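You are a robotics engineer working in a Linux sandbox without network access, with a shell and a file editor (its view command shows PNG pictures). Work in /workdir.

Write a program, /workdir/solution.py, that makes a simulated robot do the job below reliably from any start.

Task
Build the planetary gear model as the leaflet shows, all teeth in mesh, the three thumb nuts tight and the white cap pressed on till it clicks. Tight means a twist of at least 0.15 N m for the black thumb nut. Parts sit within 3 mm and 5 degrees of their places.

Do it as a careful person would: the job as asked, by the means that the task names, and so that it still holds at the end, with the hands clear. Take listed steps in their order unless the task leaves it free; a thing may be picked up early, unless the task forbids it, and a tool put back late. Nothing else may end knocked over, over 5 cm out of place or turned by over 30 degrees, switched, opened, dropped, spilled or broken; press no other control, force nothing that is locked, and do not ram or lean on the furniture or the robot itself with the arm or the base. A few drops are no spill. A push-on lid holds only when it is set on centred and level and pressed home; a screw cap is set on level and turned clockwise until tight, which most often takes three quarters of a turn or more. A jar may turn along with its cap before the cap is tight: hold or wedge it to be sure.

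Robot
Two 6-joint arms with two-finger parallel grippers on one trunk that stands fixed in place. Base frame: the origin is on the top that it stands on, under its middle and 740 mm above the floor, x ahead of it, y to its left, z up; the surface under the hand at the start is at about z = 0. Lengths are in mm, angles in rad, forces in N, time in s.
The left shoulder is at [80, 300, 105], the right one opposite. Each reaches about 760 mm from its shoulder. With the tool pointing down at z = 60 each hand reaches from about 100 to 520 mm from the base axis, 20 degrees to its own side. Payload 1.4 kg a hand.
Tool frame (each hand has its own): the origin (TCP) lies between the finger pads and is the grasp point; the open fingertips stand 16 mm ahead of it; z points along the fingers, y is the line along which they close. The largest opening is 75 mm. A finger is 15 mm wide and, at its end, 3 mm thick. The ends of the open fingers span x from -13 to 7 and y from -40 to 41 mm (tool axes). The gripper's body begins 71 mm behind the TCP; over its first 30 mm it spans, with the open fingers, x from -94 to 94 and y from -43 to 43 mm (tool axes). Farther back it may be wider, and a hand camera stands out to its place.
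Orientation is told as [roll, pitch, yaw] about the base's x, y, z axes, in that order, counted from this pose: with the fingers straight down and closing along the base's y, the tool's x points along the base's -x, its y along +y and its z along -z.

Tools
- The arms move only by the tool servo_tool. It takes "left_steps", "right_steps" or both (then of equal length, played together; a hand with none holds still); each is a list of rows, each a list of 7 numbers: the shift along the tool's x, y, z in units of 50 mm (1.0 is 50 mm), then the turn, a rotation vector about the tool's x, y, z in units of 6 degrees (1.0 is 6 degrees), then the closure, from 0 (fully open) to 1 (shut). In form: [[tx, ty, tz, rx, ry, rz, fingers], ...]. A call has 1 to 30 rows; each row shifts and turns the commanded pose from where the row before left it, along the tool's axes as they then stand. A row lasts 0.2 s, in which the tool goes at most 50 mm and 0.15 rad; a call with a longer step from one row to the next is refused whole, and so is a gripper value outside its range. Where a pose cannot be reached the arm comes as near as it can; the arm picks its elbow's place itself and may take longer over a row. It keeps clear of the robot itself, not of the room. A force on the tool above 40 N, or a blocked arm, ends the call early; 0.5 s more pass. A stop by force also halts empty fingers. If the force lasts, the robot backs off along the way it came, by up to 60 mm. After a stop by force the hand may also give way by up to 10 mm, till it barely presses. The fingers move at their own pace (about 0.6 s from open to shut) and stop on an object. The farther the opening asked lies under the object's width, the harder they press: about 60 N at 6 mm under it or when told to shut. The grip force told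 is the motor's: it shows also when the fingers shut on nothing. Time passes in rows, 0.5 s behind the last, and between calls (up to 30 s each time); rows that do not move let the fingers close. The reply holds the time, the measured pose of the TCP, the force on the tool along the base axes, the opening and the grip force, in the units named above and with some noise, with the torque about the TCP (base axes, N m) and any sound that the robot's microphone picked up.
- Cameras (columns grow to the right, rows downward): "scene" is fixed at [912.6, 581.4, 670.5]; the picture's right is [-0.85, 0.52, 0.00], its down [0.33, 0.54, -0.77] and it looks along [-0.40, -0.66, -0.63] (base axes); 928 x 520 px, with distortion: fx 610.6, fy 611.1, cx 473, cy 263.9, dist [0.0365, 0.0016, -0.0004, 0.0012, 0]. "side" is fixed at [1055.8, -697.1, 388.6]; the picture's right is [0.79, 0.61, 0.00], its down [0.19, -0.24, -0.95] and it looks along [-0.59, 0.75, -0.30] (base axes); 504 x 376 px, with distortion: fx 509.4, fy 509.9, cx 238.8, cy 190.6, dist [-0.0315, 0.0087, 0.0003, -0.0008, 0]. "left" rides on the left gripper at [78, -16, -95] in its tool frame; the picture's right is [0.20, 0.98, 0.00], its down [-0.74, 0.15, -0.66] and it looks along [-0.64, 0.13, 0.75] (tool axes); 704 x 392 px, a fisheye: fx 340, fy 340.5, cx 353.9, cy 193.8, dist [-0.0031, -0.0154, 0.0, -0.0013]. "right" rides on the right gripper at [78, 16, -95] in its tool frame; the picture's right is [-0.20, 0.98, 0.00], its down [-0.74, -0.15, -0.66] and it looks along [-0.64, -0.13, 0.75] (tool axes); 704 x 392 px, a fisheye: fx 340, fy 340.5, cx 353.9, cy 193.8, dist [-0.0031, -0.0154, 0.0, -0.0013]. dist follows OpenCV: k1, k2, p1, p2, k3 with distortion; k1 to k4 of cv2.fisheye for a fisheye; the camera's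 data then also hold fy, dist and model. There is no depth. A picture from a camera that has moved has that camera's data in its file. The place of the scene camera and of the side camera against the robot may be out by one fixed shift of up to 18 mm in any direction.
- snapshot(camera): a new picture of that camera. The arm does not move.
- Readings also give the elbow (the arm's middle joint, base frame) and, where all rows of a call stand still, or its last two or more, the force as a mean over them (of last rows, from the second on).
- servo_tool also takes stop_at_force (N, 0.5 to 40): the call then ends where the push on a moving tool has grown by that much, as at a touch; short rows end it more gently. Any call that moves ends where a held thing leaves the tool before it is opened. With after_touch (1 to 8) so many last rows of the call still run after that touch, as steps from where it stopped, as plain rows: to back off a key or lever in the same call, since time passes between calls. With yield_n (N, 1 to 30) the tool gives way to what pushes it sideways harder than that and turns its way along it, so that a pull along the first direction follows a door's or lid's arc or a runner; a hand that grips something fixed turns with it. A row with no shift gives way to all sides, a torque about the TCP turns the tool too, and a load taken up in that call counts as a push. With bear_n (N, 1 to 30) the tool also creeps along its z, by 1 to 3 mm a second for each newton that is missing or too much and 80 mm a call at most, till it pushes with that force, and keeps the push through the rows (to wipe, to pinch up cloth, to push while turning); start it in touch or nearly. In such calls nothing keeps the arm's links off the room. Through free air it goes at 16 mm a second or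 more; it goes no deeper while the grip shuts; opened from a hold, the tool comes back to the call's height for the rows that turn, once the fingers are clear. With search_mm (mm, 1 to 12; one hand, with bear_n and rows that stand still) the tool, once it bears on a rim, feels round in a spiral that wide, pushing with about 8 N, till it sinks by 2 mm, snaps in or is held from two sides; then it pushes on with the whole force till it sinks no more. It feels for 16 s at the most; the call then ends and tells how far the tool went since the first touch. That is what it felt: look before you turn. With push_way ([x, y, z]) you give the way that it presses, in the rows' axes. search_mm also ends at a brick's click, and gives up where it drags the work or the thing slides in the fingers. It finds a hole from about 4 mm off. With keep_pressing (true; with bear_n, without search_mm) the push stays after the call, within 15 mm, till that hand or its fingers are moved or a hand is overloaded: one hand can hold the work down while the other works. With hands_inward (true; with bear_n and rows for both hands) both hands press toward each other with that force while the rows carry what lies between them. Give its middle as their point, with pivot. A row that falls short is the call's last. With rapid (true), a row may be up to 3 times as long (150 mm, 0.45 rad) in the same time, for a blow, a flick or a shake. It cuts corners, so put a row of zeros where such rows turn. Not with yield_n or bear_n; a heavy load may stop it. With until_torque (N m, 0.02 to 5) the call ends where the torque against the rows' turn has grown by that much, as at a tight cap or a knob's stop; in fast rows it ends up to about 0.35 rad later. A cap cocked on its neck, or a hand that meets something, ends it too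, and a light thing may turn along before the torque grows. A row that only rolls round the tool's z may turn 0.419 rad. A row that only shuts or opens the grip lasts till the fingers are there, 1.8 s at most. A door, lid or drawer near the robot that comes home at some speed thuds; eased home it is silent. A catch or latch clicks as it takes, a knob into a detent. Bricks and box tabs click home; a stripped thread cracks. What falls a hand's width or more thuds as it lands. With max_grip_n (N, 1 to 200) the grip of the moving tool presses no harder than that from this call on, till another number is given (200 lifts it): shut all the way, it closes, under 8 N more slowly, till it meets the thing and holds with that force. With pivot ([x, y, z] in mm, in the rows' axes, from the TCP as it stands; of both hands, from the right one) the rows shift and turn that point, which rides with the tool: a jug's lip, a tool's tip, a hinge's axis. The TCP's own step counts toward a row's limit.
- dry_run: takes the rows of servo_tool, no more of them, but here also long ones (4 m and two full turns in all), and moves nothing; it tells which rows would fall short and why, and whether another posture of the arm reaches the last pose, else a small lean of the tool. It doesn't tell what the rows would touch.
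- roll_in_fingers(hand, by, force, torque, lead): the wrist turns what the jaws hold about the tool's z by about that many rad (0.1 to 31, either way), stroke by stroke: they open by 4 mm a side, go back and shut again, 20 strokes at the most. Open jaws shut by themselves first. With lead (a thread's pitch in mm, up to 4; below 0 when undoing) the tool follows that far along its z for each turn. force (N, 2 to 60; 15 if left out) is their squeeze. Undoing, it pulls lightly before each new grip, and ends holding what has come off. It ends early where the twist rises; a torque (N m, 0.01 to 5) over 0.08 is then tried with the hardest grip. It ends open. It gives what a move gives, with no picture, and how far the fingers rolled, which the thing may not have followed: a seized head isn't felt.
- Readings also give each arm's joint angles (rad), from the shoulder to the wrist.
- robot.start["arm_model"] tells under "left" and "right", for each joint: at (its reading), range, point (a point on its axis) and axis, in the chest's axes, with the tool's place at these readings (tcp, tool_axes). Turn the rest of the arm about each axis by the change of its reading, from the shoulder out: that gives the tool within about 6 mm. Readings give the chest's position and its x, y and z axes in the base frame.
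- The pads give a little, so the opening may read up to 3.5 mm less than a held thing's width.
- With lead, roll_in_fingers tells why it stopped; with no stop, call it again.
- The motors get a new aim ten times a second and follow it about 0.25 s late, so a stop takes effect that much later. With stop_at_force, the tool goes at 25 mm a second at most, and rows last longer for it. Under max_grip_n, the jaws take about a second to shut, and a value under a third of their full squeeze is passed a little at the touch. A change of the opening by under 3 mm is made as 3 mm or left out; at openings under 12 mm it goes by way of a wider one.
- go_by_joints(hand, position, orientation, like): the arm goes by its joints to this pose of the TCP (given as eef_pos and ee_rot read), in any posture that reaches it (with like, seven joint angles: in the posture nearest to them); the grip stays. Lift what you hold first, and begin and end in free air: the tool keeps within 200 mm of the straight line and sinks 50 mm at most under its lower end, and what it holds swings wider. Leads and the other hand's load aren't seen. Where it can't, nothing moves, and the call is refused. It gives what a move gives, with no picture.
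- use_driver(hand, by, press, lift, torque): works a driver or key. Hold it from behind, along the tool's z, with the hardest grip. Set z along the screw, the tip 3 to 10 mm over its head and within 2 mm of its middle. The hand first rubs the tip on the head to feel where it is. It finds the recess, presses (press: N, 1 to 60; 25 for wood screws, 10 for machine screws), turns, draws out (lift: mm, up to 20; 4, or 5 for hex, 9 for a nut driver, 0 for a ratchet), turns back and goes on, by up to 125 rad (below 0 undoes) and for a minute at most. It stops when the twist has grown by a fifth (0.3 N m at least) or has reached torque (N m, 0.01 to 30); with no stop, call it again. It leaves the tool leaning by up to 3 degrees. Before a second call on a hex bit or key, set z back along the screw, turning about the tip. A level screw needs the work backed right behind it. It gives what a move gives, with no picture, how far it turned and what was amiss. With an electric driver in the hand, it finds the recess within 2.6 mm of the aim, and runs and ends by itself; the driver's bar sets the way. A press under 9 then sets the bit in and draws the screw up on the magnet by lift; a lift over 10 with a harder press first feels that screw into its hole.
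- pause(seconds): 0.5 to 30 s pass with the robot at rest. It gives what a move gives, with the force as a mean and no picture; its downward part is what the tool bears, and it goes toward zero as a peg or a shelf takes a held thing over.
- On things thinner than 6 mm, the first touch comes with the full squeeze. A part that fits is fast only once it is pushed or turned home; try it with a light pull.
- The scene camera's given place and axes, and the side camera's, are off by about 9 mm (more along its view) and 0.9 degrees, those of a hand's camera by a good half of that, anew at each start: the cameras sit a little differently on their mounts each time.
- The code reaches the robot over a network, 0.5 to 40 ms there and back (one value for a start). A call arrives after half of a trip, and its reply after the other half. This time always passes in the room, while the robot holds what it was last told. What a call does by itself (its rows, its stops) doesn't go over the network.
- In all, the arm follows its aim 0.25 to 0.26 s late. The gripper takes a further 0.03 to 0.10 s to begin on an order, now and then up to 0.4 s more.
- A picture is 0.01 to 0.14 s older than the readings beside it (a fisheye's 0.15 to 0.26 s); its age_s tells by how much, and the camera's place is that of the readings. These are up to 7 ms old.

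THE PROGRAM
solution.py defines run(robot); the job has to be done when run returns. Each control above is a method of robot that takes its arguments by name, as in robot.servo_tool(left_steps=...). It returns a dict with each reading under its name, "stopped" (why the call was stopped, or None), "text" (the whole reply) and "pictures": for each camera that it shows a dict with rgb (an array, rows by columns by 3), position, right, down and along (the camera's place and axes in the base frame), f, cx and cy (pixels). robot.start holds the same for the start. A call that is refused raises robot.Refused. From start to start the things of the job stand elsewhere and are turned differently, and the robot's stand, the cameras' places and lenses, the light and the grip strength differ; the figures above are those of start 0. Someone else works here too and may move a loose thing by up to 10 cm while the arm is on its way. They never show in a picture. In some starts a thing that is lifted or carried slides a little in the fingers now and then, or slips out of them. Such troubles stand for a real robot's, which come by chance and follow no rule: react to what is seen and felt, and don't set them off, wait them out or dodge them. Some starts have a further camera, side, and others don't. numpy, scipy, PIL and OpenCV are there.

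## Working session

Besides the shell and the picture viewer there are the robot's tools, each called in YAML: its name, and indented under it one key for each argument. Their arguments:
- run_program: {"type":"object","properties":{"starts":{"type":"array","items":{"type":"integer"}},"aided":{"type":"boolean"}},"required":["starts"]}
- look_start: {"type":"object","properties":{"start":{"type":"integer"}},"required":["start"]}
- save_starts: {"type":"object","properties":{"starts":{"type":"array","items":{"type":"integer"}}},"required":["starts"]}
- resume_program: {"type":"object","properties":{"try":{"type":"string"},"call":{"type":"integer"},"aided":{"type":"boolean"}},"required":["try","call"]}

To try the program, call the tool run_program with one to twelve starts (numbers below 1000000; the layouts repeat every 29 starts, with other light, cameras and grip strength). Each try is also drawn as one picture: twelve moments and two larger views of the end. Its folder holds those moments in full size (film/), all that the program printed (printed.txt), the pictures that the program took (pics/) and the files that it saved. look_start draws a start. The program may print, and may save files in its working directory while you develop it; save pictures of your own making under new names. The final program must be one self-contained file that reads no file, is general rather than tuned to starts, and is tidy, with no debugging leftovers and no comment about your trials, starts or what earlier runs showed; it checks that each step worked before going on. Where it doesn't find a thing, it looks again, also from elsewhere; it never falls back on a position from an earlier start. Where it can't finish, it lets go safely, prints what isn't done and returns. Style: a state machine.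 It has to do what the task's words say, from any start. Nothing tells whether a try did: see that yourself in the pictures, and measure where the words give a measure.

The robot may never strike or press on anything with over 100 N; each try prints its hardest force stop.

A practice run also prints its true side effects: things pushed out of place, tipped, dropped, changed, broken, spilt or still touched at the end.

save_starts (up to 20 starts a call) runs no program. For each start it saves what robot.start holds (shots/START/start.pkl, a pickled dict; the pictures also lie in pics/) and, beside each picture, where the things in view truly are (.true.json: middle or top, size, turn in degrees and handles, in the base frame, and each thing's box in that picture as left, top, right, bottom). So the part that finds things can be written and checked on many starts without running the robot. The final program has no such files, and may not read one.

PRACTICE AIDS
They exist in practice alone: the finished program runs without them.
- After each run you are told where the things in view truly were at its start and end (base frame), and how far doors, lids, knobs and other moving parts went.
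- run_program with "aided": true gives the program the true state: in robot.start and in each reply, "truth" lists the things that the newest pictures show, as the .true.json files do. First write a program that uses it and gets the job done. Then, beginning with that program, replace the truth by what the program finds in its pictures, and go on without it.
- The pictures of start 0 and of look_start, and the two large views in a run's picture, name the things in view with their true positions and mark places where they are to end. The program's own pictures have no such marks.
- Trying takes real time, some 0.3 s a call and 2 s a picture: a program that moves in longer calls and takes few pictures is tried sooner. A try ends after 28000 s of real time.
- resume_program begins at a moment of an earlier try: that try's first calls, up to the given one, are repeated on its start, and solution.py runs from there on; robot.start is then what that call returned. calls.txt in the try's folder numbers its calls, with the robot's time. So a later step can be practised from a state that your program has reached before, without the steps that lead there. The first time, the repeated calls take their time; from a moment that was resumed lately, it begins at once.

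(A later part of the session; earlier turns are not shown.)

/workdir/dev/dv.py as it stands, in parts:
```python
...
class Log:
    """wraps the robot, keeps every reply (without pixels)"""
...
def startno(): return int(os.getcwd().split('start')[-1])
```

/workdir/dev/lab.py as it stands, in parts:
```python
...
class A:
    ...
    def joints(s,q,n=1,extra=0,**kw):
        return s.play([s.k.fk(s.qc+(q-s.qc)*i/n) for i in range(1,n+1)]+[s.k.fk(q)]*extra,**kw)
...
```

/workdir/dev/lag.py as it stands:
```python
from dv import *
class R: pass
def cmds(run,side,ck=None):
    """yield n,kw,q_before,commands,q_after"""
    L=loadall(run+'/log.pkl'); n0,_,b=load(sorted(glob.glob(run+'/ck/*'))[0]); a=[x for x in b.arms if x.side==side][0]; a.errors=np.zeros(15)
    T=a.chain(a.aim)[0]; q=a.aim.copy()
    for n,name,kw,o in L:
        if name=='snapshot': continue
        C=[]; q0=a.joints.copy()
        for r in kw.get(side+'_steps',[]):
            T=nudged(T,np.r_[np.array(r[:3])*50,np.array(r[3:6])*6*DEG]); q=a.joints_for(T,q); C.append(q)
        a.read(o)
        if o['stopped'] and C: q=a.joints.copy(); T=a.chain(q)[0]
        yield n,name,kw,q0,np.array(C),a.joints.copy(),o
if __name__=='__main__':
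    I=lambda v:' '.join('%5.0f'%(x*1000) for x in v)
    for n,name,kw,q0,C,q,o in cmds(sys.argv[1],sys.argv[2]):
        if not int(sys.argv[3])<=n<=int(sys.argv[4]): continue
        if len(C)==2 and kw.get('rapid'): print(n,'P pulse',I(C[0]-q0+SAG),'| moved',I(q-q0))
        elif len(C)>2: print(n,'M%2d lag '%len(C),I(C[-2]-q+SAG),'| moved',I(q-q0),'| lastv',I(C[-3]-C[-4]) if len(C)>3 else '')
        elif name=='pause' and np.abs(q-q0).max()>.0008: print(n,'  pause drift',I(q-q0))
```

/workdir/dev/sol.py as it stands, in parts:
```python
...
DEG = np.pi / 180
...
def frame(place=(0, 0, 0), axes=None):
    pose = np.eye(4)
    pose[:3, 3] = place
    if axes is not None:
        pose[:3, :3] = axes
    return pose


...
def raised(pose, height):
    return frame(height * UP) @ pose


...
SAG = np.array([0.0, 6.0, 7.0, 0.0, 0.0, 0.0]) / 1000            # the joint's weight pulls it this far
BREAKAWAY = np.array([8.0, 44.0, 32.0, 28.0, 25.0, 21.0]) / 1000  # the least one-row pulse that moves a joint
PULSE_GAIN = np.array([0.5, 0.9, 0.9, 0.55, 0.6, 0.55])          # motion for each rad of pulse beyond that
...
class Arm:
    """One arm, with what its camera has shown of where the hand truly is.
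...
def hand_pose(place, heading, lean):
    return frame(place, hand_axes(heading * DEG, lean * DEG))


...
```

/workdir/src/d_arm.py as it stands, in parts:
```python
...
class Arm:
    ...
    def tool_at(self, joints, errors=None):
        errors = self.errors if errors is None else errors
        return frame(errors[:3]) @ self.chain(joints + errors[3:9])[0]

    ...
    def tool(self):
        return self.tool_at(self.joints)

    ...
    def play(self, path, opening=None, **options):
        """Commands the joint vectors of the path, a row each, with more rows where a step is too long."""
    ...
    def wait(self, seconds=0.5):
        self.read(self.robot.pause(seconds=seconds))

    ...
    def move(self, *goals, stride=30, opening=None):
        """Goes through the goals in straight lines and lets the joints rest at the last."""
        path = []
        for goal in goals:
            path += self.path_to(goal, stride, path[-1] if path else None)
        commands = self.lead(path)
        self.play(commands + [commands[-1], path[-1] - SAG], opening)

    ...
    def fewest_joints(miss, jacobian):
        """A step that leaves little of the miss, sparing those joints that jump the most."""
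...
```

```bash
cd /workdir; grep -v '^ *$' runs/006_start0/printed.txt | cut -c1-260 | head -60; grep -v '^ *$' runs/007_start0/printed.txt | cut -c1-200 | head -30; cat runs/008_start0/solution.py | tail -30
```

```text
E repeat descent
25 [-6.8  5.  10.6] [-2.7  5.  11. ] [  5.6 -16.5 -15.3  27.8 -13.4   1.7]
25 [-5.1  4.8 11.9] [-1.3  4.7 12.6] [  5.  -17.6 -18.6  25.3 -13.2   2. ]
25 [-7.   4.9  8.2] [-2.6  4.7  8.6] [  5.  -14.1 -10.1  22.3 -13.6   1.1]
8 [-1.9  4.6 12.4] [-0.2  4.6 12.1] [  4.8 -13.3 -23.6  25.  -13.3   1.8]
8 [-2.5  4.3 10.7] [-0.8  4.4 11.1] [  4.4 -13.  -20.7  24.7 -12.7   3.4]
8 [-2.4  4.2 11.2] [-0.7  4.6 11.3] [  4.8  -9.8 -27.1  30.  -13.    2.8]
2.5 [-1.1  4.2 11.7] [-0.7  4.2 11.3] [  4.7  -9.9 -27.1  30.  -10.6   3.6]
2.5 [-2.8  3.8  8.7] [-1.8  3.6  8.6] [  3.4 -12.5 -12.4  21.  -11.5   1.5]
2.5 [-2.7  3.6  9. ] [-2.4  3.8  8.3] [  3.8 -10.7 -15.   25.7 -11.3   1.9]
B stairs
1 -11/-11 -9/-10 -10/-10 -10/-10 -10/-10 -12/-11 -12/-12 -12/-14 -14/-14 -14/-16 -16/-16 -17/-17 -28/-29 -32/-34 -37/-38 -37/-39
2 -8/-7 -5/-4 -9/-7 11/10 11/12 14/16 15/16 29/30 27/28 30/28 44/42 43/44 44/46 58/61 61/57 60/61
3 17/17 17/18 17/17 18/19 19/19 18/18 18/17 20/20 20/19 23/26 28/28 42/42 45/46 52/56 56/56 55/57
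C pulses
1 1 -6.4,4.8 -5.3,5.0 -5.4,2.0 -5.3,1.3 -5.7,-1.2 -5.6,-3.1 -5.6,-4.3 -5.6,-5.2 -5.6,-5.7 -5.5,-6.9 -5.4,-6.9 -4.9,-8.3
1 -1 -5.0,-8.1 -4.8,-8.0 -4.8,-7.9 -4.7,-7.8 -4.7,-8.0 -4.7,-7.9 -4.3,-6.3 -3.9,-4.0 -3.7,-3.9 -3.4,-3.7 -3.0,-3.5 -3.1,-2.9
2 1 -3.0,-2.9 -2.9,-3.1 -2.8,-3.0 -2.8,-3.0 -2.9,-3.0 -2.9,-3.1 -2.8,-3.1 -5.3,-5.7 -7.0,-8.2 -7.1,-8.1 -6.9,-8.0 -7.5,-8.6
2 -1 -6.7,-7.7 -5.3,-6.2 -3.1,-3.7 -2.6,-2.9 -2.0,-2.2 -1.7,-1.4 -1.7,-1.4 -1.4,-1.1 2.2,3.3 2.3,3.3 2.7,3.7 2.3,3.4
3 1 2.2,3.1 1.0,1.7 0.9,1.7 1.0,1.7 1.0,1.7 0.9,1.7 0.9,1.7 0.6,1.2 -0.2,0.7 -0.9,0.0 -0.9,0.1 -3.0,-0.5
3 -1 -2.7,-0.5 -2.5,-0.5 -1.8,-0.4 -1.5,-0.3 -0.1,-0.1 0.6,-0.1 1.1,0.2 1.2,0.3 2.3,0.2 3.4,0.6 3.4,0.6 4.2,0.0
D iterate
1 [-10.4   3.    1.1] [ 0.6  1.6 -0.6] [-0. -0.  0. -0. -0. -0.] [  2.9 -18.2  22.   24.1  -5.6  16.2]
1 [0.  2.1 3. ] [ 0.2 -0.1  0. ] [ -2.9  18.5 -22.  -24.6   5.1 -16.4] [ 3.4 -2.  -8.3  8.3 -1.8  3.4]
1 [2.2 0.8 3.2] [ 0.1 -0.7  0.3] [ -6.3  20.7 -14.1 -32.8   6.8 -19.8] [ 0.8 -3.1 -5.6 -3.3 -3.4 -3.7]
1 [2.9 0.2 2.1] [ 0.  -0.7  0.3] [ -7.1  24.   -9.2 -29.   10.3 -16.1] [ 0.2  0.4 -6.9 -5.4 -1.6 -4.3]
1 [ 2.8 -0.1  0.7] [ 0.  -0.6  0.2] [ -7.3  23.9  -2.7 -23.4  12.  -11.9] [-0.3  2.1 -4.7 -7.4 -1.1 -2.9]
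1 [ 2.9 -0.1 -0.8] [ 0.  -0.3  0.2] [ -7.   21.9   1.9 -16.   13.1  -9. ] [ -0.3   8.6 -10.6  -3.   -1.1  -2.9]
1 [ 2.3 -0.2 -1.5] [-0.1 -0.3  0.1] [ -6.7  13.3  12.6 -13.1  14.2  -6.1] [ 0.2  5.5 -2.5 -7.9  1.1 -2.4]
1 [ 1.8 -0.5 -1.9] [-0.2 -0.2  0.1] [-7.   7.7 15.2 -5.3 13.1 -3.7] [ 0.3  4.1  1.2 -9.3  3.1 -2.4]
1 [ 1.7 -0.6 -1.9] [-0.1 -0.2  0.1] [-7.3  3.5 14.2  4.   9.9 -1.5] [-0.7  3.6  2.1 -9.6  0.8 -3.2]
1 [ 1.6 -0.5 -1.9] [-0.1 -0.2  0.1] [-6.6 -0.1 12.3 13.5  9.   1.7] [ -0.4   3.1   2.9 -10.    1.2  -2.1]
0.5 [-9.8  3.7  3. ] [ 0.4  1.5 -0.8] [-0. -0.  0. -0. -0. -0.] [  5.9 -17.3  13.3  30.1   0.   20.9]
0.5 [-5.1  2.8  4.5] [ 0.2  0.7 -0.1] [ -2.9   8.8  -6.7 -15.1  -0.3 -10.4] [  5.  -10.4  -2.2  24.7  -0.3   7.8]
0.5 [-2.  2.  3.] [-0.   0.3  0.1] [ -5.4  14.3  -5.9 -27.4  -0.2 -14.3] [ 4.2 -3.5 -6.8 15.4  0.8  2.3]
0.5 [-0.3  1.   2.9] [ 0.  -0.1  0.2] [ -7.5  16.2  -2.8 -35.   -0.7 -15.4] [ 2.  -3.5 -5.3  6.9 -0.6 -1.7]
0.5 [1.1 1.1 3.1] [ 0.  -0.4  0.2] [ -8.4  18.1  -0.5 -38.2  -0.3 -14.5] [ 2.2 -2.5 -6.9  2.5 -0.6 -1.5]
0.5 [ 2.1 -0.7  2.8] [-0.1 -0.6  0.1] [ -9.5  19.6   2.5 -39.3   0.  -13.8] [-0.8 -2.4 -5.2 -3.3  1.1 -2.5]
0.5 [ 3.6 -0.9  3. ] [-0.1 -1.1  0.1] [ -9.1  20.9   4.8 -37.4  -0.5 -12.5] [ -1.3  -4.6  -1.  -13.4   0.9  -2.9]
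0.5 [ 4.1 -0.8  3. ] [ 0.  -1.2 -0. ] [ -8.5  23.4   5.  -30.6  -0.9 -11.1] [ -1.7  -4.5  -0.8 -15.7  -0.5  -1.4]
0.5 [ 4.1 -0.8  0.7] [ 0.  -0.9 -0. ] [ -7.6  25.8   5.2 -22.7  -0.5 -10.5] [ -1.7   1.4  -2.4 -14.9  -0.5  -1.4]
0.5 [ 3.8 -1.1  0. ] [ 0.  -0.8 -0. ] [ -6.8  25.1   6.5 -15.4  -0.2  -9.8] [ -2.3   2.2  -1.4 -14.8  -0.8  -2. ]
F dither
Traceback (most recent call last):
  File "solution.py", line 36, in run
    n=12; R.play([R.k.fk(q0+amp*(2.2 if per==1 else 1.6)*(1-.6*i/n)*(-1)**i) for i in range(n) for _ in range(per)]+[R.k.fk(q0)]); print(per,R.p-P,qq())
          ~~~~~~^^^^^^^^^^^^^^^^^^^^^^^^^^^^^^^^^^^^^^^^^^^^^^^^^^^^^^^^^^^^^^^^^^^^^^^^^^^^^^^^^^^^^^^^^^^^^^^^^^^^^^^^^^^^^^^^^
  File "/workdir/dev/lab.py", line 31, in play
    o=s.r.servo_tool(**{s.h+'_steps':rows},**kw); s.take(o); s.cp,s.cR=np.array(p,float),R; s.qc=s.k.ik(p,R,s.qc)[0]
  File "/workdir/dev/lab.py", line 13, in f
    o=getattr(s.r,name)(**kw); s.add(name,kw,o); return o
F dither
1 [-12.2   1.6   3.4] [-1.8  0.8  0.6] [ 2.  -3.6  2.9  4.8  1.   2.8]
1 [  3.   -1.  -12.9] [-3.9  0.2 -6.3] [ 1.7  4.2 15.3 -0.4  1.9 -0.4]
1 [ -7.6  -0.7 -15.8] [-1.9  0.1 -7. ] [ 1.6 12.4  4.8  0.9  3.5  1.4]
2 [-10.3   1.3   5.8] [-1.8  0.8 -4.3] [ 2.7  2.6 11.4 -4.9  2.6  1.6]
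2 [  2.   -2.  -13.7] [-1.8  0.5 -2.9] [1.4 5.6 0.5 6.  0.8 2.2]
2 [ -9.1   0.3 -16.7] [-1.6  0.6 -4.5] [ 2.3  4.6  8.8 -3.3  2.7  2.1]
1 [-7.7  2.7  7.6] [-0.7  1.2  1.2] [ 3.5 -2.9 -0.   3.   3.5  4.2]
1 [  1.2  -1.1 -14.7] [-1.3  0.3 -4.6] [ 1.8  5.9  7.1 -2.9  2.3 -2.1]
1 [-10.   -0.5 -14.5] [-2.3 -0.2 -6.1] [ 0.9  6.9 10.6 -2.4  2.6 -1.1]
press
10 [ -1.3   0.1 -14.8] [  1.5  23.6 -22.9  25.4   2.6  -1.1] [7.6 0.  1. ] [-0.5  0.7  0.5]
16 [ -1.7  -0.3 -16.9] [  0.6  18.5 -30.5  38.1   2.4  -1.9] [8.6 0.2 4.3] [-0.6  1.2 -0.3]
22 [ -1.7  -0.1 -17.2] [  1.4   6.5 -33.2  45.7   3.6  -1.2] [7.1 0.3 5.1] [-0.2  1.1  0.3]
28 [ -1.9  -0.1 -17.6] [  1.5  -9.4 -28.6  47.    3.6  -1.1] [4.8 0.6 7.3] [0.  1.5 0.2]
34 [ -2.   -0.1 -17.9] [  1.5 -20.7 -32.8  57.5   3.6  -1.1] [4.  0.  9.6] [-0.4  1.2  0.2]
40 [ -2.   -0.1 -18.1] [  1.5 -31.1 -38.9  70.1   3.6  -1.1] [ 3.4  0.1 12. ] [0.  1.7 0.2]
46 [ -2.   -0.5 -18.4] [  0.6 -42.  -44.1  82.1   3.3  -2. ] [ 1.8 -0.7 13.1] [-0.1  1.6  0. ]
52 [ -2.1  -0.4 -18.6] [  0.8 -56.3 -43.5  88.9   3.3  -1.7] [-0.2 -0.4 14.8] [-0.1  1.7  0.2]
58 [ -2.2  -0.3 -18.8] [  1.  -69.2 -45.7  99.    3.4  -1.5] [-1.3 -0.7 17.3] [ 0.   1.6 -0.1]
64 [ -2.3  -0.2 -19. ] [  1.3 -80.7 -50.6 112.4   3.5  -1.3] [-1.4 -0.7 19.7] [0.  1.4 0. ]
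70 [ -2.3  -0.2 -19.2] [  0.9 -93.1 -53.9 124.    2.4  -1.6] [-3.2 -0.1 21.8] [-0.4  1.5  0. ]
76 [ -2.3  -0.2 -19.4] [   1.3 -105.   -58.2  137.2    3.5   -1.3] [-4.4 -1.  24.2] [-0.1  1.3  0.1]
82 [ -2.1  -1.2 -19.7] [  -1.3 -115.7  -64.1  151.9    2.3   -1.8] [-6.6 -0.1 25.8] [ 0.   1.3 -0.1]
88 [ -2.2  -0.8 -19.9] [  -0.1 -128.6  -66.8  164.5    3.    -2.6] [-8.6 -0.4 28.1] [-0.3  1.3 -0.4]
94 [ -3.   -0.6 -23.5] [   0.5 -136.6  -64.4  172.     3.2   -2. ] [-9.4 -0.1 29.6] [-0.3  1.1  0. ]
time_s: 84.3
left_eef_pos: [398.6, 291.6, 115.3]
left_ee_rot: [-0.023, 0.004, 0.005]
left_force: [0.3, -0.8, 1.2]
import sys; sys.path.insert(0,'/workdir/dev')
from lab import *
BAND=np.array([.008,.028,.023,.025,.016,.014])
def run(robot):
    r=Log(robot); R=A(r,'right'); np.set_printoptions(precision=1,suppress=True,linewidth=200)
    rng=np.random.default_rng(0); D=[]
    def q(): return R.k.ik(R.p,R.R,R.q)[0]
    for t in range(14):
        P=np.array([520,-300,95.])+rng.uniform(-25,25,3); R.go(P,rng.uniform(20,28),rng.uniform(-20,5)); qs=R.qc.copy()
        for it in range(12):
            q0=q(); e=qs-q0; s=np.sign(e)
            a=s*(BAND*rng.uniform(.9,2.2,6))+e*rng.uniform(0,1.5); a=np.clip(a,-.07,.07)*(rng.random(6)<.7)
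            R.play([R.k.fk(qs+a),R.k.fk(qs)],rapid=True); D.append((it,e,a,q()-q0))
        print((qs-q())*1000)
    pickle.dump(D,open('D.pkl','wb'))
```

```bash
cd /workdir/dev; python lag.py ../runs/014_start2 left 1 125 | cut -c1-150
```

```text
17 M11 lag    -11   -21    19   -23    19   -18 | moved  -674  -284   547  -178    16   -15 | lastv   -85    -5    62   -35     3    -7
20 M 6 lag      7   -25     1   -15    15   -13 | moved   303   -80  -195    -2     3    -7 | lastv    72    -7   -54   -19     8    -7
21 M16 lag      9    29   -23   -14   -25   -23 | moved   487   105    34  -274  -364  -836 | lastv    27    27   -21    -3   -27   -72
22   pause drift    -1     0     0     0    -2    -2
24 M 7 lag     -8    27    -7    29   -27   -21 | moved   -10   465  -617   365  -180  -517 | lastv     0   113  -166   109   -29  -111
27 M 9 lag      9   -23    21   -20    25    23 | moved   152  -450   572  -332   344   842 | lastv    27   -45    45    -8    59   116
30 M10 lag     -9    30   -17    25    24    19 | moved  -289   107  -238   218   187   457 | lastv   -37    27   -46    36    24    58
31 M13 lag     -8    11    -5    18   -15    -7 | moved  -873  -653    48    37    33    68 | lastv  -125    -0     0    -0     0     0
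34 M20 lag     -3    21    -7    14    10     7 | moved  2395   -11     2     4   -25   -14 | lastv   133    -0     0     0    -0    -0
36 M 8 lag     15    22    25    21    34   -16 | moved   124    87   -24   124   449  -277 | lastv    19     6    21     3    78   -44
37 M 7 lag    -14    -9    20   -27   -27   -17 | moved  -143  -134   352  -274   -66  -138 | lastv   -30   -19    64   -54   -16   -28
38 P pulse   -51    -0    -0     0   -75   -46 | moved   -23     1     0     1   -28   -14
39 P pulse    -0    -0     0    -0   -48    -0 | moved    -4     0    -1     0    -9     0
40 M 6 lag     -0     1     1    -0     2    -0 | moved     4    -1    -1     0     0    -0 | lastv     0     0     0     0     0     0
42 M15 lag     11    26   -18   -24    10     4 | moved    -8   351  -263   -87     2    10 | lastv    -3    -5    22   -17    -7    -7
44 M 7 lag     14    31   -22    37    28    21 | moved   101   103  -368   278    55    82 | lastv    22    31   -87    64    14    19
45 M 5 lag      2    84   -40   -17    46   -39 | moved   -44  -390   277    -3  -357   316 | lastv   -13   -79    61    -9   -82    67
46 M14 lag    -11    -1     9   -12   -19   -16 | moved -1500     6    12   -14   -17    44 | lastv  -125    -0     0     0    -0     0
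48 M 3 lag    -11    -1     9   -12   -18   -16 | moved     0    -0    -0    -0    -1     0 | lastv 
49 M 5 lag    -10  -112   -13    -4   -15   -10 | moved   -20   641   -45   -17    -8   -49 | lastv    -5   133   -16    -2    -1   -11
50 M14 lag      6    34   -20   -15    20   -17 | moved   679   407  -456  -256    15    59 | lastv    39    76  -110    10     1   -24
53 M10 lag     -8    30    -4    23    25    28 | moved   -39   134  -249   248   332   656 | lastv    -7    39   -69    63    36    89
54   pause drift    -0     1    -1     0     0    -0
56 M16 lag     -8    -1    -1     8   -26   -22 | moved    -7  -183   357  -294  -651 -1225 | lastv    -0    17   -28    36   -50   -98
57   pause drift    -0    -0    -0     2     0    -0
59 M13 lag     -5    33   -22    26    19    16 | moved  -282   237  -323   180   291   505 | lastv    -0    45   -26    16    -0     0
60   pause drift     0     1    -3     2    -0     0
62 M 7 lag     -8    30    24   -24    16     8 | moved    -1    33    64   -67     0    -0 | lastv    -1    11    10   -12     1     1
65 P pulse   -19    60     0    40     0     0 | moved    -0    14     0    10    -1    -0
66 P pulse   -25    -0     0    -0    -0    -0 | moved    -3     1    -4     1    -0     0
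67 P pulse     0    49     0    -0    49    -0 | moved     2     9   -11     2    12     0
68 P pulse   -22    -0     0    34    -0    -0 | moved    -2     2    -6    10     0    -0
69 M 6 lag     -3   -27    30   -28    -7     9 | moved    -2   -17    90   -84    -2     0 | lastv    -1    -5    24   -22    -1     1
70 M 6 lag     -2    -8    15    -8    -2     4 | moved    -0     0    -1     2     0    -0 | lastv     0     0     0     0     0     0
71 M 5 lag     -1     1     3    12     0    -0 | moved     1     8   -70    60    -0     0 | lastv     0     3   -18    17     0    -0
74 M12 lag      6    27     4    16     6    11 | moved   328   -40  -148   177    -3    -4 | lastv    -0   103  -117    84     1    -4
75   pause drift    -0     2    -5     4     0    -0
77 M13 lag      3   -26    19   -18    13    15 | moved     3   -26   220  -176     1     5 | lastv     0    -0    15   -13     1     1
80 P pulse    11   -47     0    34    -0    -0 | moved     0     4   -18    15    -1     0
81 P pulse    14    43     0    26    35    22 | moved    -1     2    -5     9     1    -0
82 P pulse    19   -70    65   -72    -0    -0 | moved     1    -5    14   -17    -0     0
83 P pulse    20    -0     0    29    37     0 | moved     3     1    -1     4     6     0
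84 P pulse    -0   -59     0    29    -0    31 | moved    -2    -1    -0     0     1     2
85 P pulse    19    -0     0    36     0     0 | moved     2    -0    -0     9    -0     0
86 P pulse     0    -0     0    -0   -33     0 | moved    -0     0    -0    -0     0    -0
87 P pulse    -0    -0     0    -0   -37    -0 | moved    -0    -0    -0    -0    -2    -0
88 P pulse    16    -0     0    23     0     0 | moved     0     0    -5     2    -0     0
89 P pulse   -18    43     0    24   -34   -22 | moved    -1     2    -2     5     0    -0
92 P pulse   -19    45     0   -34   -36   -23 | moved    -2     1    -4     2    -2    -2
93 P pulse     0   -73    70   -84     0    -0 | moved     2   -10    19   -24     2    -0
94 P pulse     0    46     0    29    33    -0 | moved    -0     2    -3     6     2    -0
95 P pulse     0    47     0    27     0    -0 | moved    -1     1    -2     1    -0     0
96 P pulse    -0    48     0    34   -38     0 | moved    -0    -1     2     3    -2    -0
97 P pulse     0    54     0    30     0    34 | moved     0    -0     0     0    -0     6
98 P pulse     0    58     0    32     0    -0 | moved     2     4     0     5     2    -0
99 P pulse    -0    -0     0   -46     0   -33 | moved    -0     0    -5    -2     0    -6
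100 P pulse   -16    56     0    27     0    -0 | moved    -0     4   -11     3     0    -0
101 P pulse   -16   -62    50    -0     0    28 | moved    -1     2   -19     3    -2     4
104 P pulse     0   -85    82   -88     0   -36 | moved     2    -7    18   -21     1    -7
105 P pulse   -19    -0    69    40     0    27 | moved    -1     1    -2    17    -0     3
106 P pulse   -19    -0    73   -51     0     0 | moved     0    -1    17   -12    -0     0
107 P pulse   -21    -0     0    27    -0    -0 | moved    -0     0    -5     8     0    -0
108 P pulse   -22    55     0    19   -38    22 | moved     0     7     0     0    -2     2
109 P pulse   -22   -74     0    24   -35   -25 | moved    -2    -8    -1    -0     0    -3
110 P pulse    -0    53     0    31     0    -0 | moved     1     3    -2     1    -0     0
111 P pulse   -20    52     0    38   -36    21 | moved     1    -0     2     6     0     1
112 P pulse   -22    56     0   -43   -38    20 | moved    -1     1    -1   -14    -2     0
113 P pulse   -20    56     0    45    32    21 | moved    -1    10   -11    19     0    -0
116 P pulse    -0   -68     0    23    -0    30 | moved     0    -5    -1     1    -0     4
117 P pulse     0    51     0    27     0    -0 | moved     1     9   -12     9     0    -0
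118 P pulse     0    -0     0    20     0   -30 | moved    -0     1    -4     2    -1    -4
119 P pulse    17    45     0    23    36    -0 | moved     1    -0    -0    -0     4    -0
120 P pulse     0    48     0    31     0    -0 | moved     1     1     1     4    -0     0
121   pause drift    -0    -1     1    -1     0    -0
123 P pulse    17    48     0    -0     0    -0 | moved     2     1    -2     2    -0     0
124 P pulse     0    49     0    -0    34    -0 | moved     1    -2     4    -2     5    -0
125   pause drift     0     1    -1     1    -0     0
```

```bash
cd /workdir; cat > solution.py <<'EOF'
import sys; sys.path.insert(0,'/workdir/dev')
from dv import *
I=lambda v:' '.join('%3.0f'%(x*1000) for x in v)
def settle(a,goal,gain,across=0.35,up=1.2,turn=1.0*DEG,tries=14):
    scale=1/np.array([across,across,up,turn,turn,turn])
    for k in range(tries):
        miss,J=a.miss(goal,a.joints); miss,J=miss*scale,J*scale[:,None]
        if max(norm(miss[:2]),abs(miss[2]),np.abs(miss[3:]).max())<1: return k
        step=a.fewest_joints(miss,J); side,moving=(step>0).astype(int),step!=0
        rest=a.joints-a.sag; want=np.minimum(0.8*np.abs(step),0.03)
        size=a.breakaway[side,range(6)]+want/PULSE_GAIN; before=a.joints
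        a.play([rest+np.sign(step)*size,rest+0.5*step],rapid=True)
        moved=a.joints-before; short=want-np.sign(step)*moved
        learnt=np.clip(0.7*short/PULSE_GAIN,-0.008,0.005)+0.05*BREAKAWAY*(short>0.5*np.abs(step))
        a.breakaway[side,range(6)]+=learnt*moving
        a.breakaway=np.clip(a.breakaway,0.4*BREAKAWAY,1.7*BREAKAWAY+0.004)
        slip=np.where(moving,0,np.sign(moved)*np.maximum(np.abs(moved)-0.002,0))*[0,1,1,0,0,0]
        a.sag=np.clip(a.sag+gain*slip,SAG-0.015,SAG+0.015)
    return 99
def run(robot):
    r=Log(robot); rng=np.random.default_rng(startno())
    for side in('left','right'):
        a=Arm(r,side); s=a.outwards
        G=hand_pose((560,s*420,55),s*14,28); a.move(hand_pose((480,s*400,130),s*15,20),raised(G,30))
        for gain in(0,1.5):
            a.sag=SAG.copy(); a.breakaway=np.array([BREAKAWAY,BREAKAWAY])
            for k in range(7):
                T=frame(rng.normal(0,8,3)*(1,1,.3))@G
                a.move(frame((*rng.normal(0,10,2),40))@T); a.move(raised(T,15),T,stride=5)
                m0=a.miss(T,a.joints)[0][:3]; n1=settle(a,T,gain); q=a.joints; a.wait(1.0); dr=a.tool[:3,3]-a.tool_at(q)[:3,3]
                T=frame(rng.normal(0,.7,3))@T; n2=settle(a,T,gain)
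                q=a.joints.copy(); p=a.tool[:3,3]; rest=q-a.sag; e=np.eye(6)[1]
                n=(3,6)[k%2]; a.play([rest+e*x for x in np.linspace(.018,.027+.010,n)]+[rest+e*.037]); d=a.joints-q
                pure=a.tool_at(q+e*d[1])[:3,3]
                print(side[0],gain,m0.round(1),n1,n2,'drift',dr.round(1),'desc',I(d),'dz %.1f'%(a.tool[2,3]-p[2]),'lat %.1f'%norm((a.tool[:3,3]-pure)[:2]),'sag',I(a.sag[1:3]))
            print('  brk',I(a.breakaway[0]),'|',I(a.breakaway[1]))
        a.move(hand_pose((400,s*350,130),0,0))
    print(' '*1500)
EOF
```

```text
(no output)
```

run_program:
  starts: [2,5,7]

```text
start 2: the program ran to its end; ended at 559 s after 473 calls; force stops 0; side effects: none; picture: runs/016_start2/film.png
truly, at the start (base frame, mm): sealed bearing middle [555.0, 125.0, 13.0], turned 90.0 degrees; sealed bearing middle [555.0, -240.0, 13.0], turned 90.0 degrees; sealed bearing middle [555.0, -300.0, 13.0], turned 90.0 degrees; sealed bearing middle [555.0, -360.0, 13.0], turned 90.0 degrees; sun gear middle [375.0, 135.0, 39.0], turned 90.0 degrees; planet gear middle [370.0, -170.0, 18.0], turned 90.0 degrees; planet gear middle [455.0, -170.0, 18.0], turned 90.0 degrees; planet gear middle [540.0, -170.0, 18.0], turned 90.0 degrees; ring gear middle [415.0, -312.0, 19.0], turned 90.0 degrees; planet carrier middle [394.0, 275.0, 20.0], turned 90.0 degrees; hand wheel middle [470.0, 140.0, 16.0], turned 90.0 degrees; black thumb nut middle [555.0, 195.0, 16.0], turned 90.0 degrees; black thumb nut middle [555.0, 255.0, 16.0], turned 90.0 degrees; black thumb nut middle [555.0, 315.0, 16.0], turned 90.0 degrees; shaft cap middle [495.0, 235.0, 16.0], turned 90.0 degrees; gear model base middle [460.0, -20.0, 34.0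], turned 90.0 degrees
truly, at the end (base frame, mm): sealed bearing middle [555.0, 125.0, 13.0], turned 90.0 degrees; sealed bearing middle [555.0, -240.0, 13.0], turned 90.0 degrees; sealed bearing middle [555.0, -300.0, 13.0], turned 90.0 degrees; sealed bearing middle [555.0, -360.0, 13.0], turned 90.0 degrees; sun gear middle [375.0, 135.0, 39.0], turned 90.0 degrees; planet gear middle [370.0, -170.0, 18.0], turned 90.0 degrees; planet gear middle [455.0, -170.0, 18.0], turned 90.0 degrees; planet gear middle [540.0, -170.0, 18.0], turned 90.0 degrees; ring gear middle [415.0, -312.0, 19.0], turned 90.0 degrees; planet carrier middle [394.0, 275.0, 20.0], turned 90.0 degrees; hand wheel middle [470.0, 140.0, 16.0], turned 90.0 degrees; black thumb nut middle [555.0, 195.0, 16.0], turned 90.0 degrees; black thumb nut middle [555.0, 255.0, 16.0], turned 90.0 degrees; black thumb nut middle [555.0, 315.0, 16.0], turned 90.0 degrees; shaft cap middle [495.0, 235.0, 16.0], turned 90.0 degrees; gear model base middle [460.0, -20.0, 34.0], turned 90.0 degrees
  -0   0 dz -0.3 lat 0.2 sag   6   7
r 0 [-2.6 -0.8 -9.5] 2 1 drift [ 0.3 -0.1  0.3] desc  -0  12  -4   3   0   2 dz -4.7 lat 0.3 sag   6   7
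  brk  15  50  32  34  29  22 |  18  53  32  25  31  25
r 1.5 [ -3.3  -1.3 -11.2] 10 8 drift [-0.1 -0.1  0.2] desc   0   6  -4   2  -0   2 dz -1.9 lat 0.5 sag   6   2
r 1.5 [-3.1 -0.7 -1.9] 9 99 drift [ 0.   0.4 -0.1] desc   1   7  -2   2   1  -0 dz -3.0 lat 0.3 sag   6   0
r 1.5 [-3.7 -2.2 -8.5] 7 2 drift [0.1 0.1 0.2] desc  -1  14  -5   4  -2   1 dz -5.5 lat 0.3 sag   6  -2
r 1.5 [-3.2 -0.6  0.3] 6 9 drift [0.1 0.  0.1] desc  -0   7   0   0   0  -0 dz -3.4 lat 0.1 sag   6  -3
r 1.5 [-4.4 -1.7 -9.6] 6 4 drift [ 0.1  0.6 -0. ] desc  -0   9  -2   2   0  -0 dz -4.1 lat 0.2 sag   6  -8
r 1.5 [-3.1  2.5 -0. ] 4 1 drift [-0.  -0.3  0.1] desc  -1  12  -2   2   0  -0 dz -5.7 lat 0.3 sag   6  -8
r 1.5 [-5.1  0.5 -9.5] 7 2 drift [0.1 0.  0.1] desc   0  10  -1   2  -0   0 dz -4.9 lat 0.2 sag   6  -8
  brk  18  75  32  36  27  17 |  18  35  46  19  43  22

start 5: the program ran to its end; ended at 507 s after 423 calls; force stops 0; side effects: none; picture: runs/016_start5/film.png
truly, at the start (base frame, mm): sealed bearing middle [555.0, 125.0, 13.0], turned 90.0 degrees; sealed bearing middle [555.0, -240.0, 13.0], turned 90.0 degrees; sealed bearing middle [555.0, -300.0, 13.0], turned 90.0 degrees; sealed bearing middle [555.0, -360.0, 13.0], turned 90.0 degrees; sun gear middle [375.0, 135.0, 39.0], turned 90.0 degrees; planet gear middle [370.0, -170.0, 18.0], turned 90.0 degrees; planet gear middle [455.0, -170.0, 18.0], turned 90.0 degrees; planet gear middle [540.0, -170.0, 18.0], turned 90.0 degrees; ring gear middle [415.0, -312.0, 19.0], turned 90.0 degrees; planet carrier middle [394.0, 275.0, 20.0], turned 90.0 degrees; hand wheel middle [470.0, 140.0, 16.0], turned 90.0 degrees; black thumb nut middle [555.0, 195.0, 16.0], turned 90.0 degrees; black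 thumb nut middle [555.0, 255.0, 16.0], turned 90.0 degrees; black thumb nut middle [555.0, 315.0, 16.0], turned 90.0 degrees; shaft cap middle [495.0, 235.0, 16.0], turned 90.0 degrees; gear model base middle [460.0, -20.0, 34.0], turned 90.0 degrees
truly, at the end (base frame, mm): sealed bearing middle [555.0, 125.0, 13.0], turned 90.0 degrees; sealed bearing middle [555.0, -240.0, 13.0], turned 90.0 degrees; sealed bearing middle [555.0, -300.0, 13.0], turned 90.0 degrees; sealed bearing middle [555.0, -360.0, 13.0], turned 90.0 degrees; sun gear middle [375.0, 135.0, 39.0], turned 90.0 degrees; planet gear middle [370.0, -170.0, 18.0], turned 90.0 degrees; planet gear middle [455.0, -170.0, 18.0], turned 90.0 degrees; planet gear middle [540.0, -170.0, 18.0], turned 90.0 degrees; ring gear middle [415.0, -312.0, 19.0], turned 90.0 degrees; planet carrier middle [394.0, 275.0, 20.0], turned 90.0 degrees; hand wheel middle [470.0, 140.0, 16.0], turned 90.0 degrees; black thumb nut middle [555.0, 195.0, 16.0], turned 90.0 degrees; black thumb nut middle [555.0, 255.0, 16.0], turned 90.0 degrees; black thumb nut middle [555.0, 315.0, 16.0], turned 90.0 degrees; shaft cap middle [495.0, 235.0, 16.0], turned 90.0 degrees; gear model base middle [460.0, -20.0, 34.0], turned 90.0 degrees
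truly, parts that move: teal box left front ear turns from 90 (shut) to 0 (open) degrees: -0 at the start, -0 to -0 on the way, -0 at the end
  -1   1   0  -0 dz -4.9 lat 0.3 sag   6   7
r 0 [-3.6 -0.2 -6.8] 99 8 drift [0.2 0.  0.2] desc  -1   6  -0   0  -0   2 dz -3.1 lat 0.5 sag   6   7
  brk   9  65  32  37  30  20 |  16  38  52  27  40  25
r 1.5 [-4.5 -3.  -7.1] 8 2 drift [0.1 0.  0.1] desc  -0   7   1  -1   0  -0 dz -3.6 lat 0.3 sag   6   7
r 1.5 [-3.6  1.4 -7.5] 4 3 drift [ 0.  -0.   0.1] desc   0  10  -0  -1  -0   0 dz -4.5 lat 0.3 sag   6   7
r 1.5 [-3.8  0.7 -9.5] 2 3 drift [-0.  -0.1 -0.1] desc  -1   5  -0  -0  -0   0 dz -2.5 lat 0.3 sag   6   7
r 1.5 [-3.4 -0.5  0.5] 5 4 drift [ 0.1 -0.1  0.1] desc   0  17  -0  -0   0  -0 dz -8.2 lat 0.2 sag   6   7
r 1.5 [-3.5  0.5 -7.7] 5 2 drift [0.1 0.  0.1] desc  -0  16  -1  -0   0  -0 dz -7.5 lat 0.3 sag   6   7
r 1.5 [-3.1 -1.7  3.3] 12 11 drift [0.1 0.1 0. ] desc   0  19  -0   0  -0   0 dz -9.3 lat 0.2 sag   6  -8
r 1.5 [-4.4  0.7 -8.3] 4 1 drift [0.1 0.1 0. ] desc  -0  19  -0  -0   0  -0 dz -9.3 lat 0.2 sag   6  -8
  brk  15  71  32  42  31  21 |  16  33  42  17  37  28

start 7: the program ran to its end; ended at 533 s after 461 calls; force stops 0; side effects: none; picture: runs/016_start7/film.png
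truly, at the start (base frame, mm): sealed bearing middle [555.0, 125.0, 13.0], turned 90.0 degrees; sealed bearing middle [555.0, -240.0, 13.0], turned 90.0 degrees; sealed bearing middle [555.0, -300.0, 13.0], turned 90.0 degrees; sealed bearing middle [555.0, -360.0, 13.0], turned 90.0 degrees; sun gear middle [375.0, 135.0, 39.0], turned 90.0 degrees; planet gear middle [370.0, -170.0, 18.0], turned 90.0 degrees; planet gear middle [455.0, -170.0, 18.0], turned 90.0 degrees; planet gear middle [540.0, -170.0, 18.0], turned 90.0 degrees; ring gear middle [415.0, -312.0, 19.0], turned 90.0 degrees; planet carrier middle [394.0, 275.0, 20.0], turned 90.0 degrees; hand wheel middle [470.0, 140.0, 16.0], turned 90.0 degrees; black thumb nut middle [555.0, 195.0, 16.0], turned 90.0 degrees; black thumb nut middle [555.0, 255.0, 16.0], turned 90.0 degrees; black thumb nut middle [555.0, 315.0, 16.0], turned 90.0 degrees; shaft cap middle [495.0, 235.0, 16.0], turned 90.0 degrees; gear model base middle [460.0, -20.0, 34.0], turned 90.0 degrees
truly, at the end (base frame, mm): sealed bearing middle [555.0, 125.0, 13.0], turned 90.0 degrees; sealed bearing middle [555.0, -240.0, 13.0], turned 90.0 degrees; sealed bearing middle [555.0, -300.0, 13.0], turned 90.0 degrees; sealed bearing middle [555.0, -360.0, 13.0], turned 90.0 degrees; sun gear middle [375.0, 135.0, 39.0], turned 90.0 degrees; planet gear middle [370.0, -170.0, 18.0], turned 90.0 degrees; planet gear middle [455.0, -170.0, 18.0], turned 90.0 degrees; planet gear middle [540.0, -170.0, 18.0], turned 90.0 degrees; ring gear middle [415.0, -312.0, 19.0], turned 90.0 degrees; planet carrier middle [394.0, 275.0, 20.0], turned 90.0 degrees; hand wheel middle [470.0, 140.0, 16.0], turned 90.0 degrees; black thumb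 nut middle [555.0, 195.0, 16.0], turned 90.0 degrees; black thumb nut middle [555.0, 255.0, 16.0], turned 90.0 degrees; black thumb nut middle [555.0, 315.0, 16.0], turned 90.0 degrees; shaft cap middle [495.0, 235.0, 16.0], turned 90.0 degrees; gear model base middle [460.0, -20.0, 34.0], turned 90.0 degrees
 -1.5 lat 0.8 sag   6   7
r 0 [ -2.1   1.4 -10.2] 6 4 drift [-0.1  0.1  0.1] desc  -1   3   1  -1  -2  -0 dz -1.5 lat 0.4 sag   6   7
  brk  17  48  32  22  30  32 |  15  58  36  31  26  22
r 1.5 [0.7 0.6 3.5] 99 0 drift [-0.  -0.1  0. ] desc   1   3   1  -1  -0   0 dz -1.6 lat 0.4 sag   6   7
r 1.5 [-0.4 -1.1 -3.2] 4 11 drift [ 0.  -0.   0.2] desc   1   1   3  -3  -0   0 dz -1.6 lat 0.4 sag   6   7
r 1.5 [-0.9 -0.6  2.3] 8 4 drift [ 0.1 -0.1  0.1] desc   0   2   2  -2  -0   0 dz -1.2 lat 0.3 sag   6   7
r 1.5 [-0.9 -0.8  5.6] 6 99 drift [-0.1  0.   0. ] desc   1   2   1  -2   1   0 dz -1.1 lat 0.2 sag   6   7
r 1.5 [-1.  -0.6  2.3] 2 8 drift [ 0.1 -0.2  0.2] desc  -0   3   1  -2  -0  -0 dz -1.4 lat 0.2 sag   6   7
r 1.5 [-0.1  2.1  2.7] 13 4 drift [-0.  -0.1  0. ] desc   0   2   0  -1   0  -0 dz -1.1 lat 0.3 sag   6   7
r 1.5 [ -0.9   2.3 -10.1] 9 3 drift [ 0.  -0.2  0.1] desc   1   2   2  -2   0  -0 dz -1.4 lat 0.2 sag   6   7
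  brk   9  52  32  20  22  27 |  18  61  32  35  31  27
```

```bash
cd /workdir; for s in 2 5 7; do echo "== $s"; grep -v '^ *$' runs/016_start$s/printed.txt | sed 's/drift \[[^]]*\]//' | cut -c1-120; done; cat runs/016_start2/calls.txt | sed -n '20,24p'
```

```text
== 2
l 0 [-2.7 -0.4 -9.4] 2 10  desc   0  11  -3   2  -0  -0 dz -4.5 lat 0.2 sag   6   7
l 0 [ -3.1  -0.7 -10. ] 7 2  desc  -0  15  -4   3   0  -0 dz -6.5 lat 0.2 sag   6   7
l 0 [-2.2 -2.7 -9.1] 10 1  desc   1  10  -3   2  -2  -0 dz -4.1 lat 0.6 sag   6   7
l 0 [-3.4  0.6 -9.2] 8 6  desc   0   6  -2   1  -0   0 dz -2.6 lat 0.2 sag   6   7
l 0 [-2.7  0.  -4.4] 4 5  desc   0  11  -2   2  -0   0 dz -5.0 lat 0.2 sag   6   7
l 0 [ -4.6   2.4 -10. ] 12 99  desc   1  11  -4   2  -1  -0 dz -4.1 lat 0.9 sag   6   7
l 0 [-3.5 -1.  -8.3] 6 10  desc  -0  14  -3   2   0  -0 dz -5.7 lat 0.4 sag   6   7
  brk  18  63  32  36  34  27 |  16  45  58  25  31  22
l 1.5 [ -2.7  -0.7 -10.5] 99 4  desc   0  11  -2   2  -0   0 dz -5.3 lat 0.3 sag   6  -8
l 1.5 [-3.3 -2.2 -8.5] 11 5  desc  -0  11  -1   1   0  -0 dz -5.1 lat 0.1 sag   6  -8
l 1.5 [-3.7  1.3 -9.1] 8 4  desc  -1  14  -2   2  -2  -0 dz -6.4 lat 0.3 sag   6  -8
l 1.5 [-3.6  2.  -5.8] 4 1  desc   1  11  -2   2   0  -0 dz -4.7 lat 0.3 sag   6  -8
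l 1.5 [-3.  -1.7 -9. ] 6 3  desc  -1  15  -1   1   0  -0 dz -7.3 lat 0.5 sag   6  -8
l 1.5 [-4.3  1.5 -8. ] 13 1  desc  -1  12  -1  -0  -0   0 dz -5.4 lat 0.5 sag   6  -8
l 1.5 [-3.8 -2.7 -5.8] 4 99  desc   1  17  -1   0   0  -0 dz -8.0 lat 0.4 sag   6  -8
  brk  18  70  32  34  31  27 |  17  45  43  21  29  23
r 0 [ -0.8   3.5 -11. ] 13 3  desc   1   1  -2   2   0  -0 dz -0.3 lat 0.6 sag   6   7
r 0 [ 0.  -3.6  3.8] 7 6  desc   1   3  -3   3   1  -0 dz -0.3 lat 0.5 sag   6   7
r 0 [-1.3  0.   3. ] 9 3  desc   0   2  -2   2  -1  -0 dz -0.2 lat 0.3 sag   6   7
r 0 [ -1.4   3.8 -11.2] 13 2  desc   1   3  -5   4   0  -0 dz -0.3 lat 0.7 sag   6   7
r 0 [-2.7 -0.1 -3.3] 2 99  desc   0   2  -2   2  -0   0 dz -0.2 lat 0.1 sag   6   7
r 0 [-1.5 -1.3 -7. ] 2 2  desc   0   1  -1   1  -0   0 dz -0.3 lat 0.2 sag   6   7
r 0 [-2.6 -0.8 -9.5] 2 1  desc  -0  12  -4   3   0   2 dz -4.7 lat 0.3 sag   6   7
  brk  15  50  32  34  29  22 |  18  53  32  25  31  25
r 1.5 [ -3.3  -1.3 -11.2] 10 8  desc   0   6  -4   2  -0   2 dz -1.9 lat 0.5 sag   6   2
r 1.5 [-3.1 -0.7 -1.9] 9 99  desc   1   7  -2   2   1  -0 dz -3.0 lat 0.3 sag   6   0
r 1.5 [-3.7 -2.2 -8.5] 7 2  desc  -1  14  -5   4  -2   1 dz -5.5 lat 0.3 sag   6  -2
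r 1.5 [-3.2 -0.6  0.3] 6 9  desc  -0   7   0   0   0  -0 dz -3.4 lat 0.1 sag   6  -3
r 1.5 [-4.4 -1.7 -9.6] 6 4  desc  -0   9  -2   2   0  -0 dz -4.1 lat 0.2 sag   6  -8
r 1.5 [-3.1  2.5 -0. ] 4 1  desc  -1  12  -2   2   0  -0 dz -5.7 lat 0.3 sag   6  -8
r 1.5 [-5.1  0.5 -9.5] 7 2  desc   0  10  -1   2  -0   0 dz -4.9 lat 0.2 sag   6  -8
  brk  18  75  32  36  27  17 |  18  35  46  19  43  22
== 5
l 0 [-0.8  0.1  1.4] 3 9  desc  -1   2   0  -0   0  -0 dz -1.0 lat 0.4 sag   6   7
l 0 [-0.9  1.  -8.7] 4 13  desc  -1   1   2  -2  -2  -2 dz -1.1 lat 0.2 sag   6   7
l 0 [-1.   2.  -8.9] 5 0  desc  -1   3  -0  -0  -1  -0 dz -1.1 lat 0.2 sag   6   7
l 0 [-0.4  1.4 -8.4] 9 2  desc   1   1   2  -2   0  -0 dz -1.3 lat 0.4 sag   6   7
l 0 [-2.   0.9 -9.3] 3 2  desc  -1   2   1  -1   0  -0 dz -1.1 lat 0.6 sag   6   7
l 0 [-1.5  0.5 -8.1] 2 0  desc   1   2   0  -1   0  -0 dz -1.2 lat 0.4 sag   6   7
l 0 [ -1.6  -2.5 -10. ] 5 10  desc  -2   3   1  -2  -1   0 dz -1.8 lat 0.7 sag   6   7
  brk  17  61  32  36  29  25 |  18  52  37  37  29  17
l 1.5 [ 0.6 -2.6  5.7] 99 5  desc  -1  15   3  -1  -0   0 dz -8.5 lat 0.5 sag   6  -1
l 1.5 [ 0.1 -1.4  6.8] 99 4  desc  -1  13   1  -2   0  -1 dz -6.4 lat 0.5 sag   6  -8
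l 1.5 [-2.9  1.1 -9.9] 8 3  desc  -1   4   2  -2   0  -0 dz -2.2 lat 0.6 sag   6  -8
l 1.5 [-3.2 -0.  -7.6] 3 4  desc   0  12  -0  -0  -0   0 dz -5.6 lat 0.2 sag   6  -8
l 1.5 [-1.7  0.1  3.9] 5 99  desc  -1   2   1  -0  -2  -2 dz -1.2 lat 0.4 sag   6  -8
l 1.5 [-2.1  1.6 -9.3] 3 9  desc   0  15   1  -2  -0   0 dz -7.3 lat 0.3 sag   6  -8
l 1.5 [-2.1 -0.6 -7.7] 2 3  desc   1  21   0  -2   0  -0 dz -10.3 lat 0.7 sag   6  -8
  brk  17  71  32  37  29  25 |  18  40  32  16  26  10
r 0 [-2.3  1.1 -8.4] 99 4  desc   1   2  -0  -0   2   0 dz -1.0 lat 0.2 sag   6   7
r 0 [-1.7  0.6 -4.3] 8 12  desc  -1   2  -0  -0  -0   0 dz -0.9 lat 0.3 sag   6   7
r 0 [-1.8 -3.4  1.7] 5 1  desc  -0   6  -0  -0   0  -0 dz -2.7 lat 0.2 sag   6   7
r 0 [-2.3  2.1 -9.3] 4 3  desc  -1   2   0   0   0  -0 dz -1.3 lat 0.5 sag   6   7
r 0 [-0.1  3.1  3.9] 3 1  desc   2   2  -0  -0   1  -0 dz -0.8 lat 0.7 sag   6   7
r 0 [-3.7  1.1 -8.6] 5 1  desc  -0  11  -1   1   0  -0 dz -4.9 lat 0.3 sag   6   7
r 0 [-3.6 -0.2 -6.8] 99 8  desc  -1   6  -0   0  -0   2 dz -3.1 lat 0.5 sag   6   7
  brk   9  65  32  37  30  20 |  16  38  52  27  40  25
r 1.5 [-4.5 -3.  -7.1] 8 2  desc  -0   7   1  -1   0  -0 dz -3.6 lat 0.3 sag   6   7
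r 1.5 [-3.6  1.4 -7.5] 4 3  desc   0  10  -0  -1  -0   0 dz -4.5 lat 0.3 sag   6   7
r 1.5 [-3.8  0.7 -9.5] 2 3  desc  -1   5  -0  -0  -0   0 dz -2.5 lat 0.3 sag   6   7
r 1.5 [-3.4 -0.5  0.5] 5 4  desc   0  17  -0  -0   0  -0 dz -8.2 lat 0.2 sag   6   7
r 1.5 [-3.5  0.5 -7.7] 5 2  desc  -0  16  -1  -0   0  -0 dz -7.5 lat 0.3 sag   6   7
r 1.5 [-3.1 -1.7  3.3] 12 11  desc   0  19  -0   0  -0   0 dz -9.3 lat 0.2 sag   6  -8
r 1.5 [-4.4  0.7 -8.3] 4 1  desc  -0  19  -0  -0   0  -0 dz -9.3 lat 0.2 sag   6  -8
  brk  15  71  32  42  31  21 |  16  33  42  17  37  28
== 7
l 0 [-3.2  2.1 -8.3] 99 7  desc  -1   3  -1   2  -2   0 dz -1.2 lat 0.3 sag   6   7
l 0 [-1.2 -2.7  1.7] 3 11  desc  -0   5  -1   1   0  -0 dz -2.1 lat 0.1 sag   6   7
l 0 [-2.1 -1.1 -8.8] 4 6  desc   1  10  -3   2   2   0 dz -4.2 lat 0.3 sag   6   7
l 0 [-1.4  0.3 -7.9] 4 4  desc  -1   7  -0   1  -2  -0 dz -3.5 lat 0.1 sag   6   7
l 0 [-2.  -1.1 -7.6] 5 7  desc  -0   9  -2   2   0  -0 dz -3.7 lat 0.2 sag   6   7
l 0 [-2.2 -1.7 -8.4] 7 9  desc  -1   9  -3   2  -0   0 dz -3.7 lat 0.6 sag   6   7
l 0 [-2.3 -3.4 -8.8] 4 2  desc   1   7  -1   1  -0   0 dz -3.2 lat 0.5 sag   6   7
  brk  17  59  32  30  35  21 |  14  43  50  25  36  19
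l 1.5 [-1.8 -2.6 -8.3] 7 5  desc  -0   7  -2   2   0  -0 dz -2.9 lat 0.1 sag   6   2
l 1.5 [-3.3  0.  -0.7] 4 1  desc  -1  13  -3   2  -0   0 dz -5.4 lat 0.6 sag   6   0
l 1.5 [-2.4  0.2  2.6] 8 5  desc  -0  17  -2   1   0  -0 dz -7.9 lat 0.2 sag   6  -5
l 1.5 [-3.  -1.1 -5.7] 6 2  desc  -1  17  -2   2  -2  -0 dz -7.8 lat 0.3 sag   6  -5
l 1.5 [-5.4  0.3 -3.1] 99 1  desc   0  18  -1   2  -0   0 dz -9.0 lat 0.2 sag   6  -8
l 1.5 [-5.  -1.6 -7.3] 7 5  desc   0  14  -1   2  -0   0 dz -6.5 lat 0.2 sag   6  -8
l 1.5 [-2.5  0.4 -1.5] 4 2  desc   2  20  -3   3   0  -0 dz -8.8 lat 0.9 sag   6  -8
  brk  10  72  32  41  31  19 |  16  34  47  24  31  27
r 0 [-1.8 -2.2 -7.9] 7 8  desc   1   4   1  -2   2  -2 dz -2.2 lat 0.2 sag   6   7
r 0 [ -2.    0.8 -10.3] 99 1  desc   0   2   1  -2   2   0 dz -1.2 lat 0.4 sag   6   7
r 0 [-0.3 -1.5  1.9] 3 5  desc   0   2   2  -2  -0   0 dz -1.1 lat 0.1 sag   6   7
r 0 [ -2.2  -1.2 -10.2] 13 1  desc   2   2   2  -2   2  -0 dz -1.6 lat 0.5 sag   6   7
r 0 [-0.2 -1.4 -1.9] 12 6  desc   2   2   2  -2   2   0 dz -1.6 lat 0.8 sag   6   7
r 0 [1.  1.1 2.7] 6 1  desc   2   2   2  -2   1  -0 dz -1.5 lat 0.8 sag   6   7
r 0 [ -2.1   1.4 -10.2] 6 4  desc  -1   3   1  -1  -2  -0 dz -1.5 lat 0.4 sag   6   7
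  brk  17  48  32  22  30  32 |  15  58  36  31  26  22
r 1.5 [0.7 0.6 3.5] 99 0  desc   1   3   1  -1  -0   0 dz -1.6 lat 0.4 sag   6   7
r 1.5 [-0.4 -1.1 -3.2] 4 11  desc   1   1   3  -3  -0   0 dz -1.6 lat 0.4 sag   6   7
r 1.5 [-0.9 -0.6  2.3] 8 4  desc   0   2   2  -2  -0   0 dz -1.2 lat 0.3 sag   6   7
r 1.5 [-0.9 -0.8  5.6] 6 99  desc   1   2   1  -2   1   0 dz -1.1 lat 0.2 sag   6   7
r 1.5 [-1.  -0.6  2.3] 2 8  desc  -0   3   1  -2  -0  -0 dz -1.4 lat 0.2 sag   6   7
r 1.5 [-0.1  2.1  2.7] 13 4  desc   0   2   0  -1   0  -0 dz -1.1 lat 0.3 sag   6   7
r 1.5 [ -0.9   2.3 -10.1] 9 3  desc   1   2   2  -2   0  -0 dz -1.4 lat 0.2 sag   6   7
  brk   9  52  32  20  22  27 |  18  61  32  35  31  27
20 26.5 s servo_tool
21 27.4 s servo_tool
22 28.4 s servo_tool
23 29.3 s servo_tool
24 30.2 s servo_tool
```

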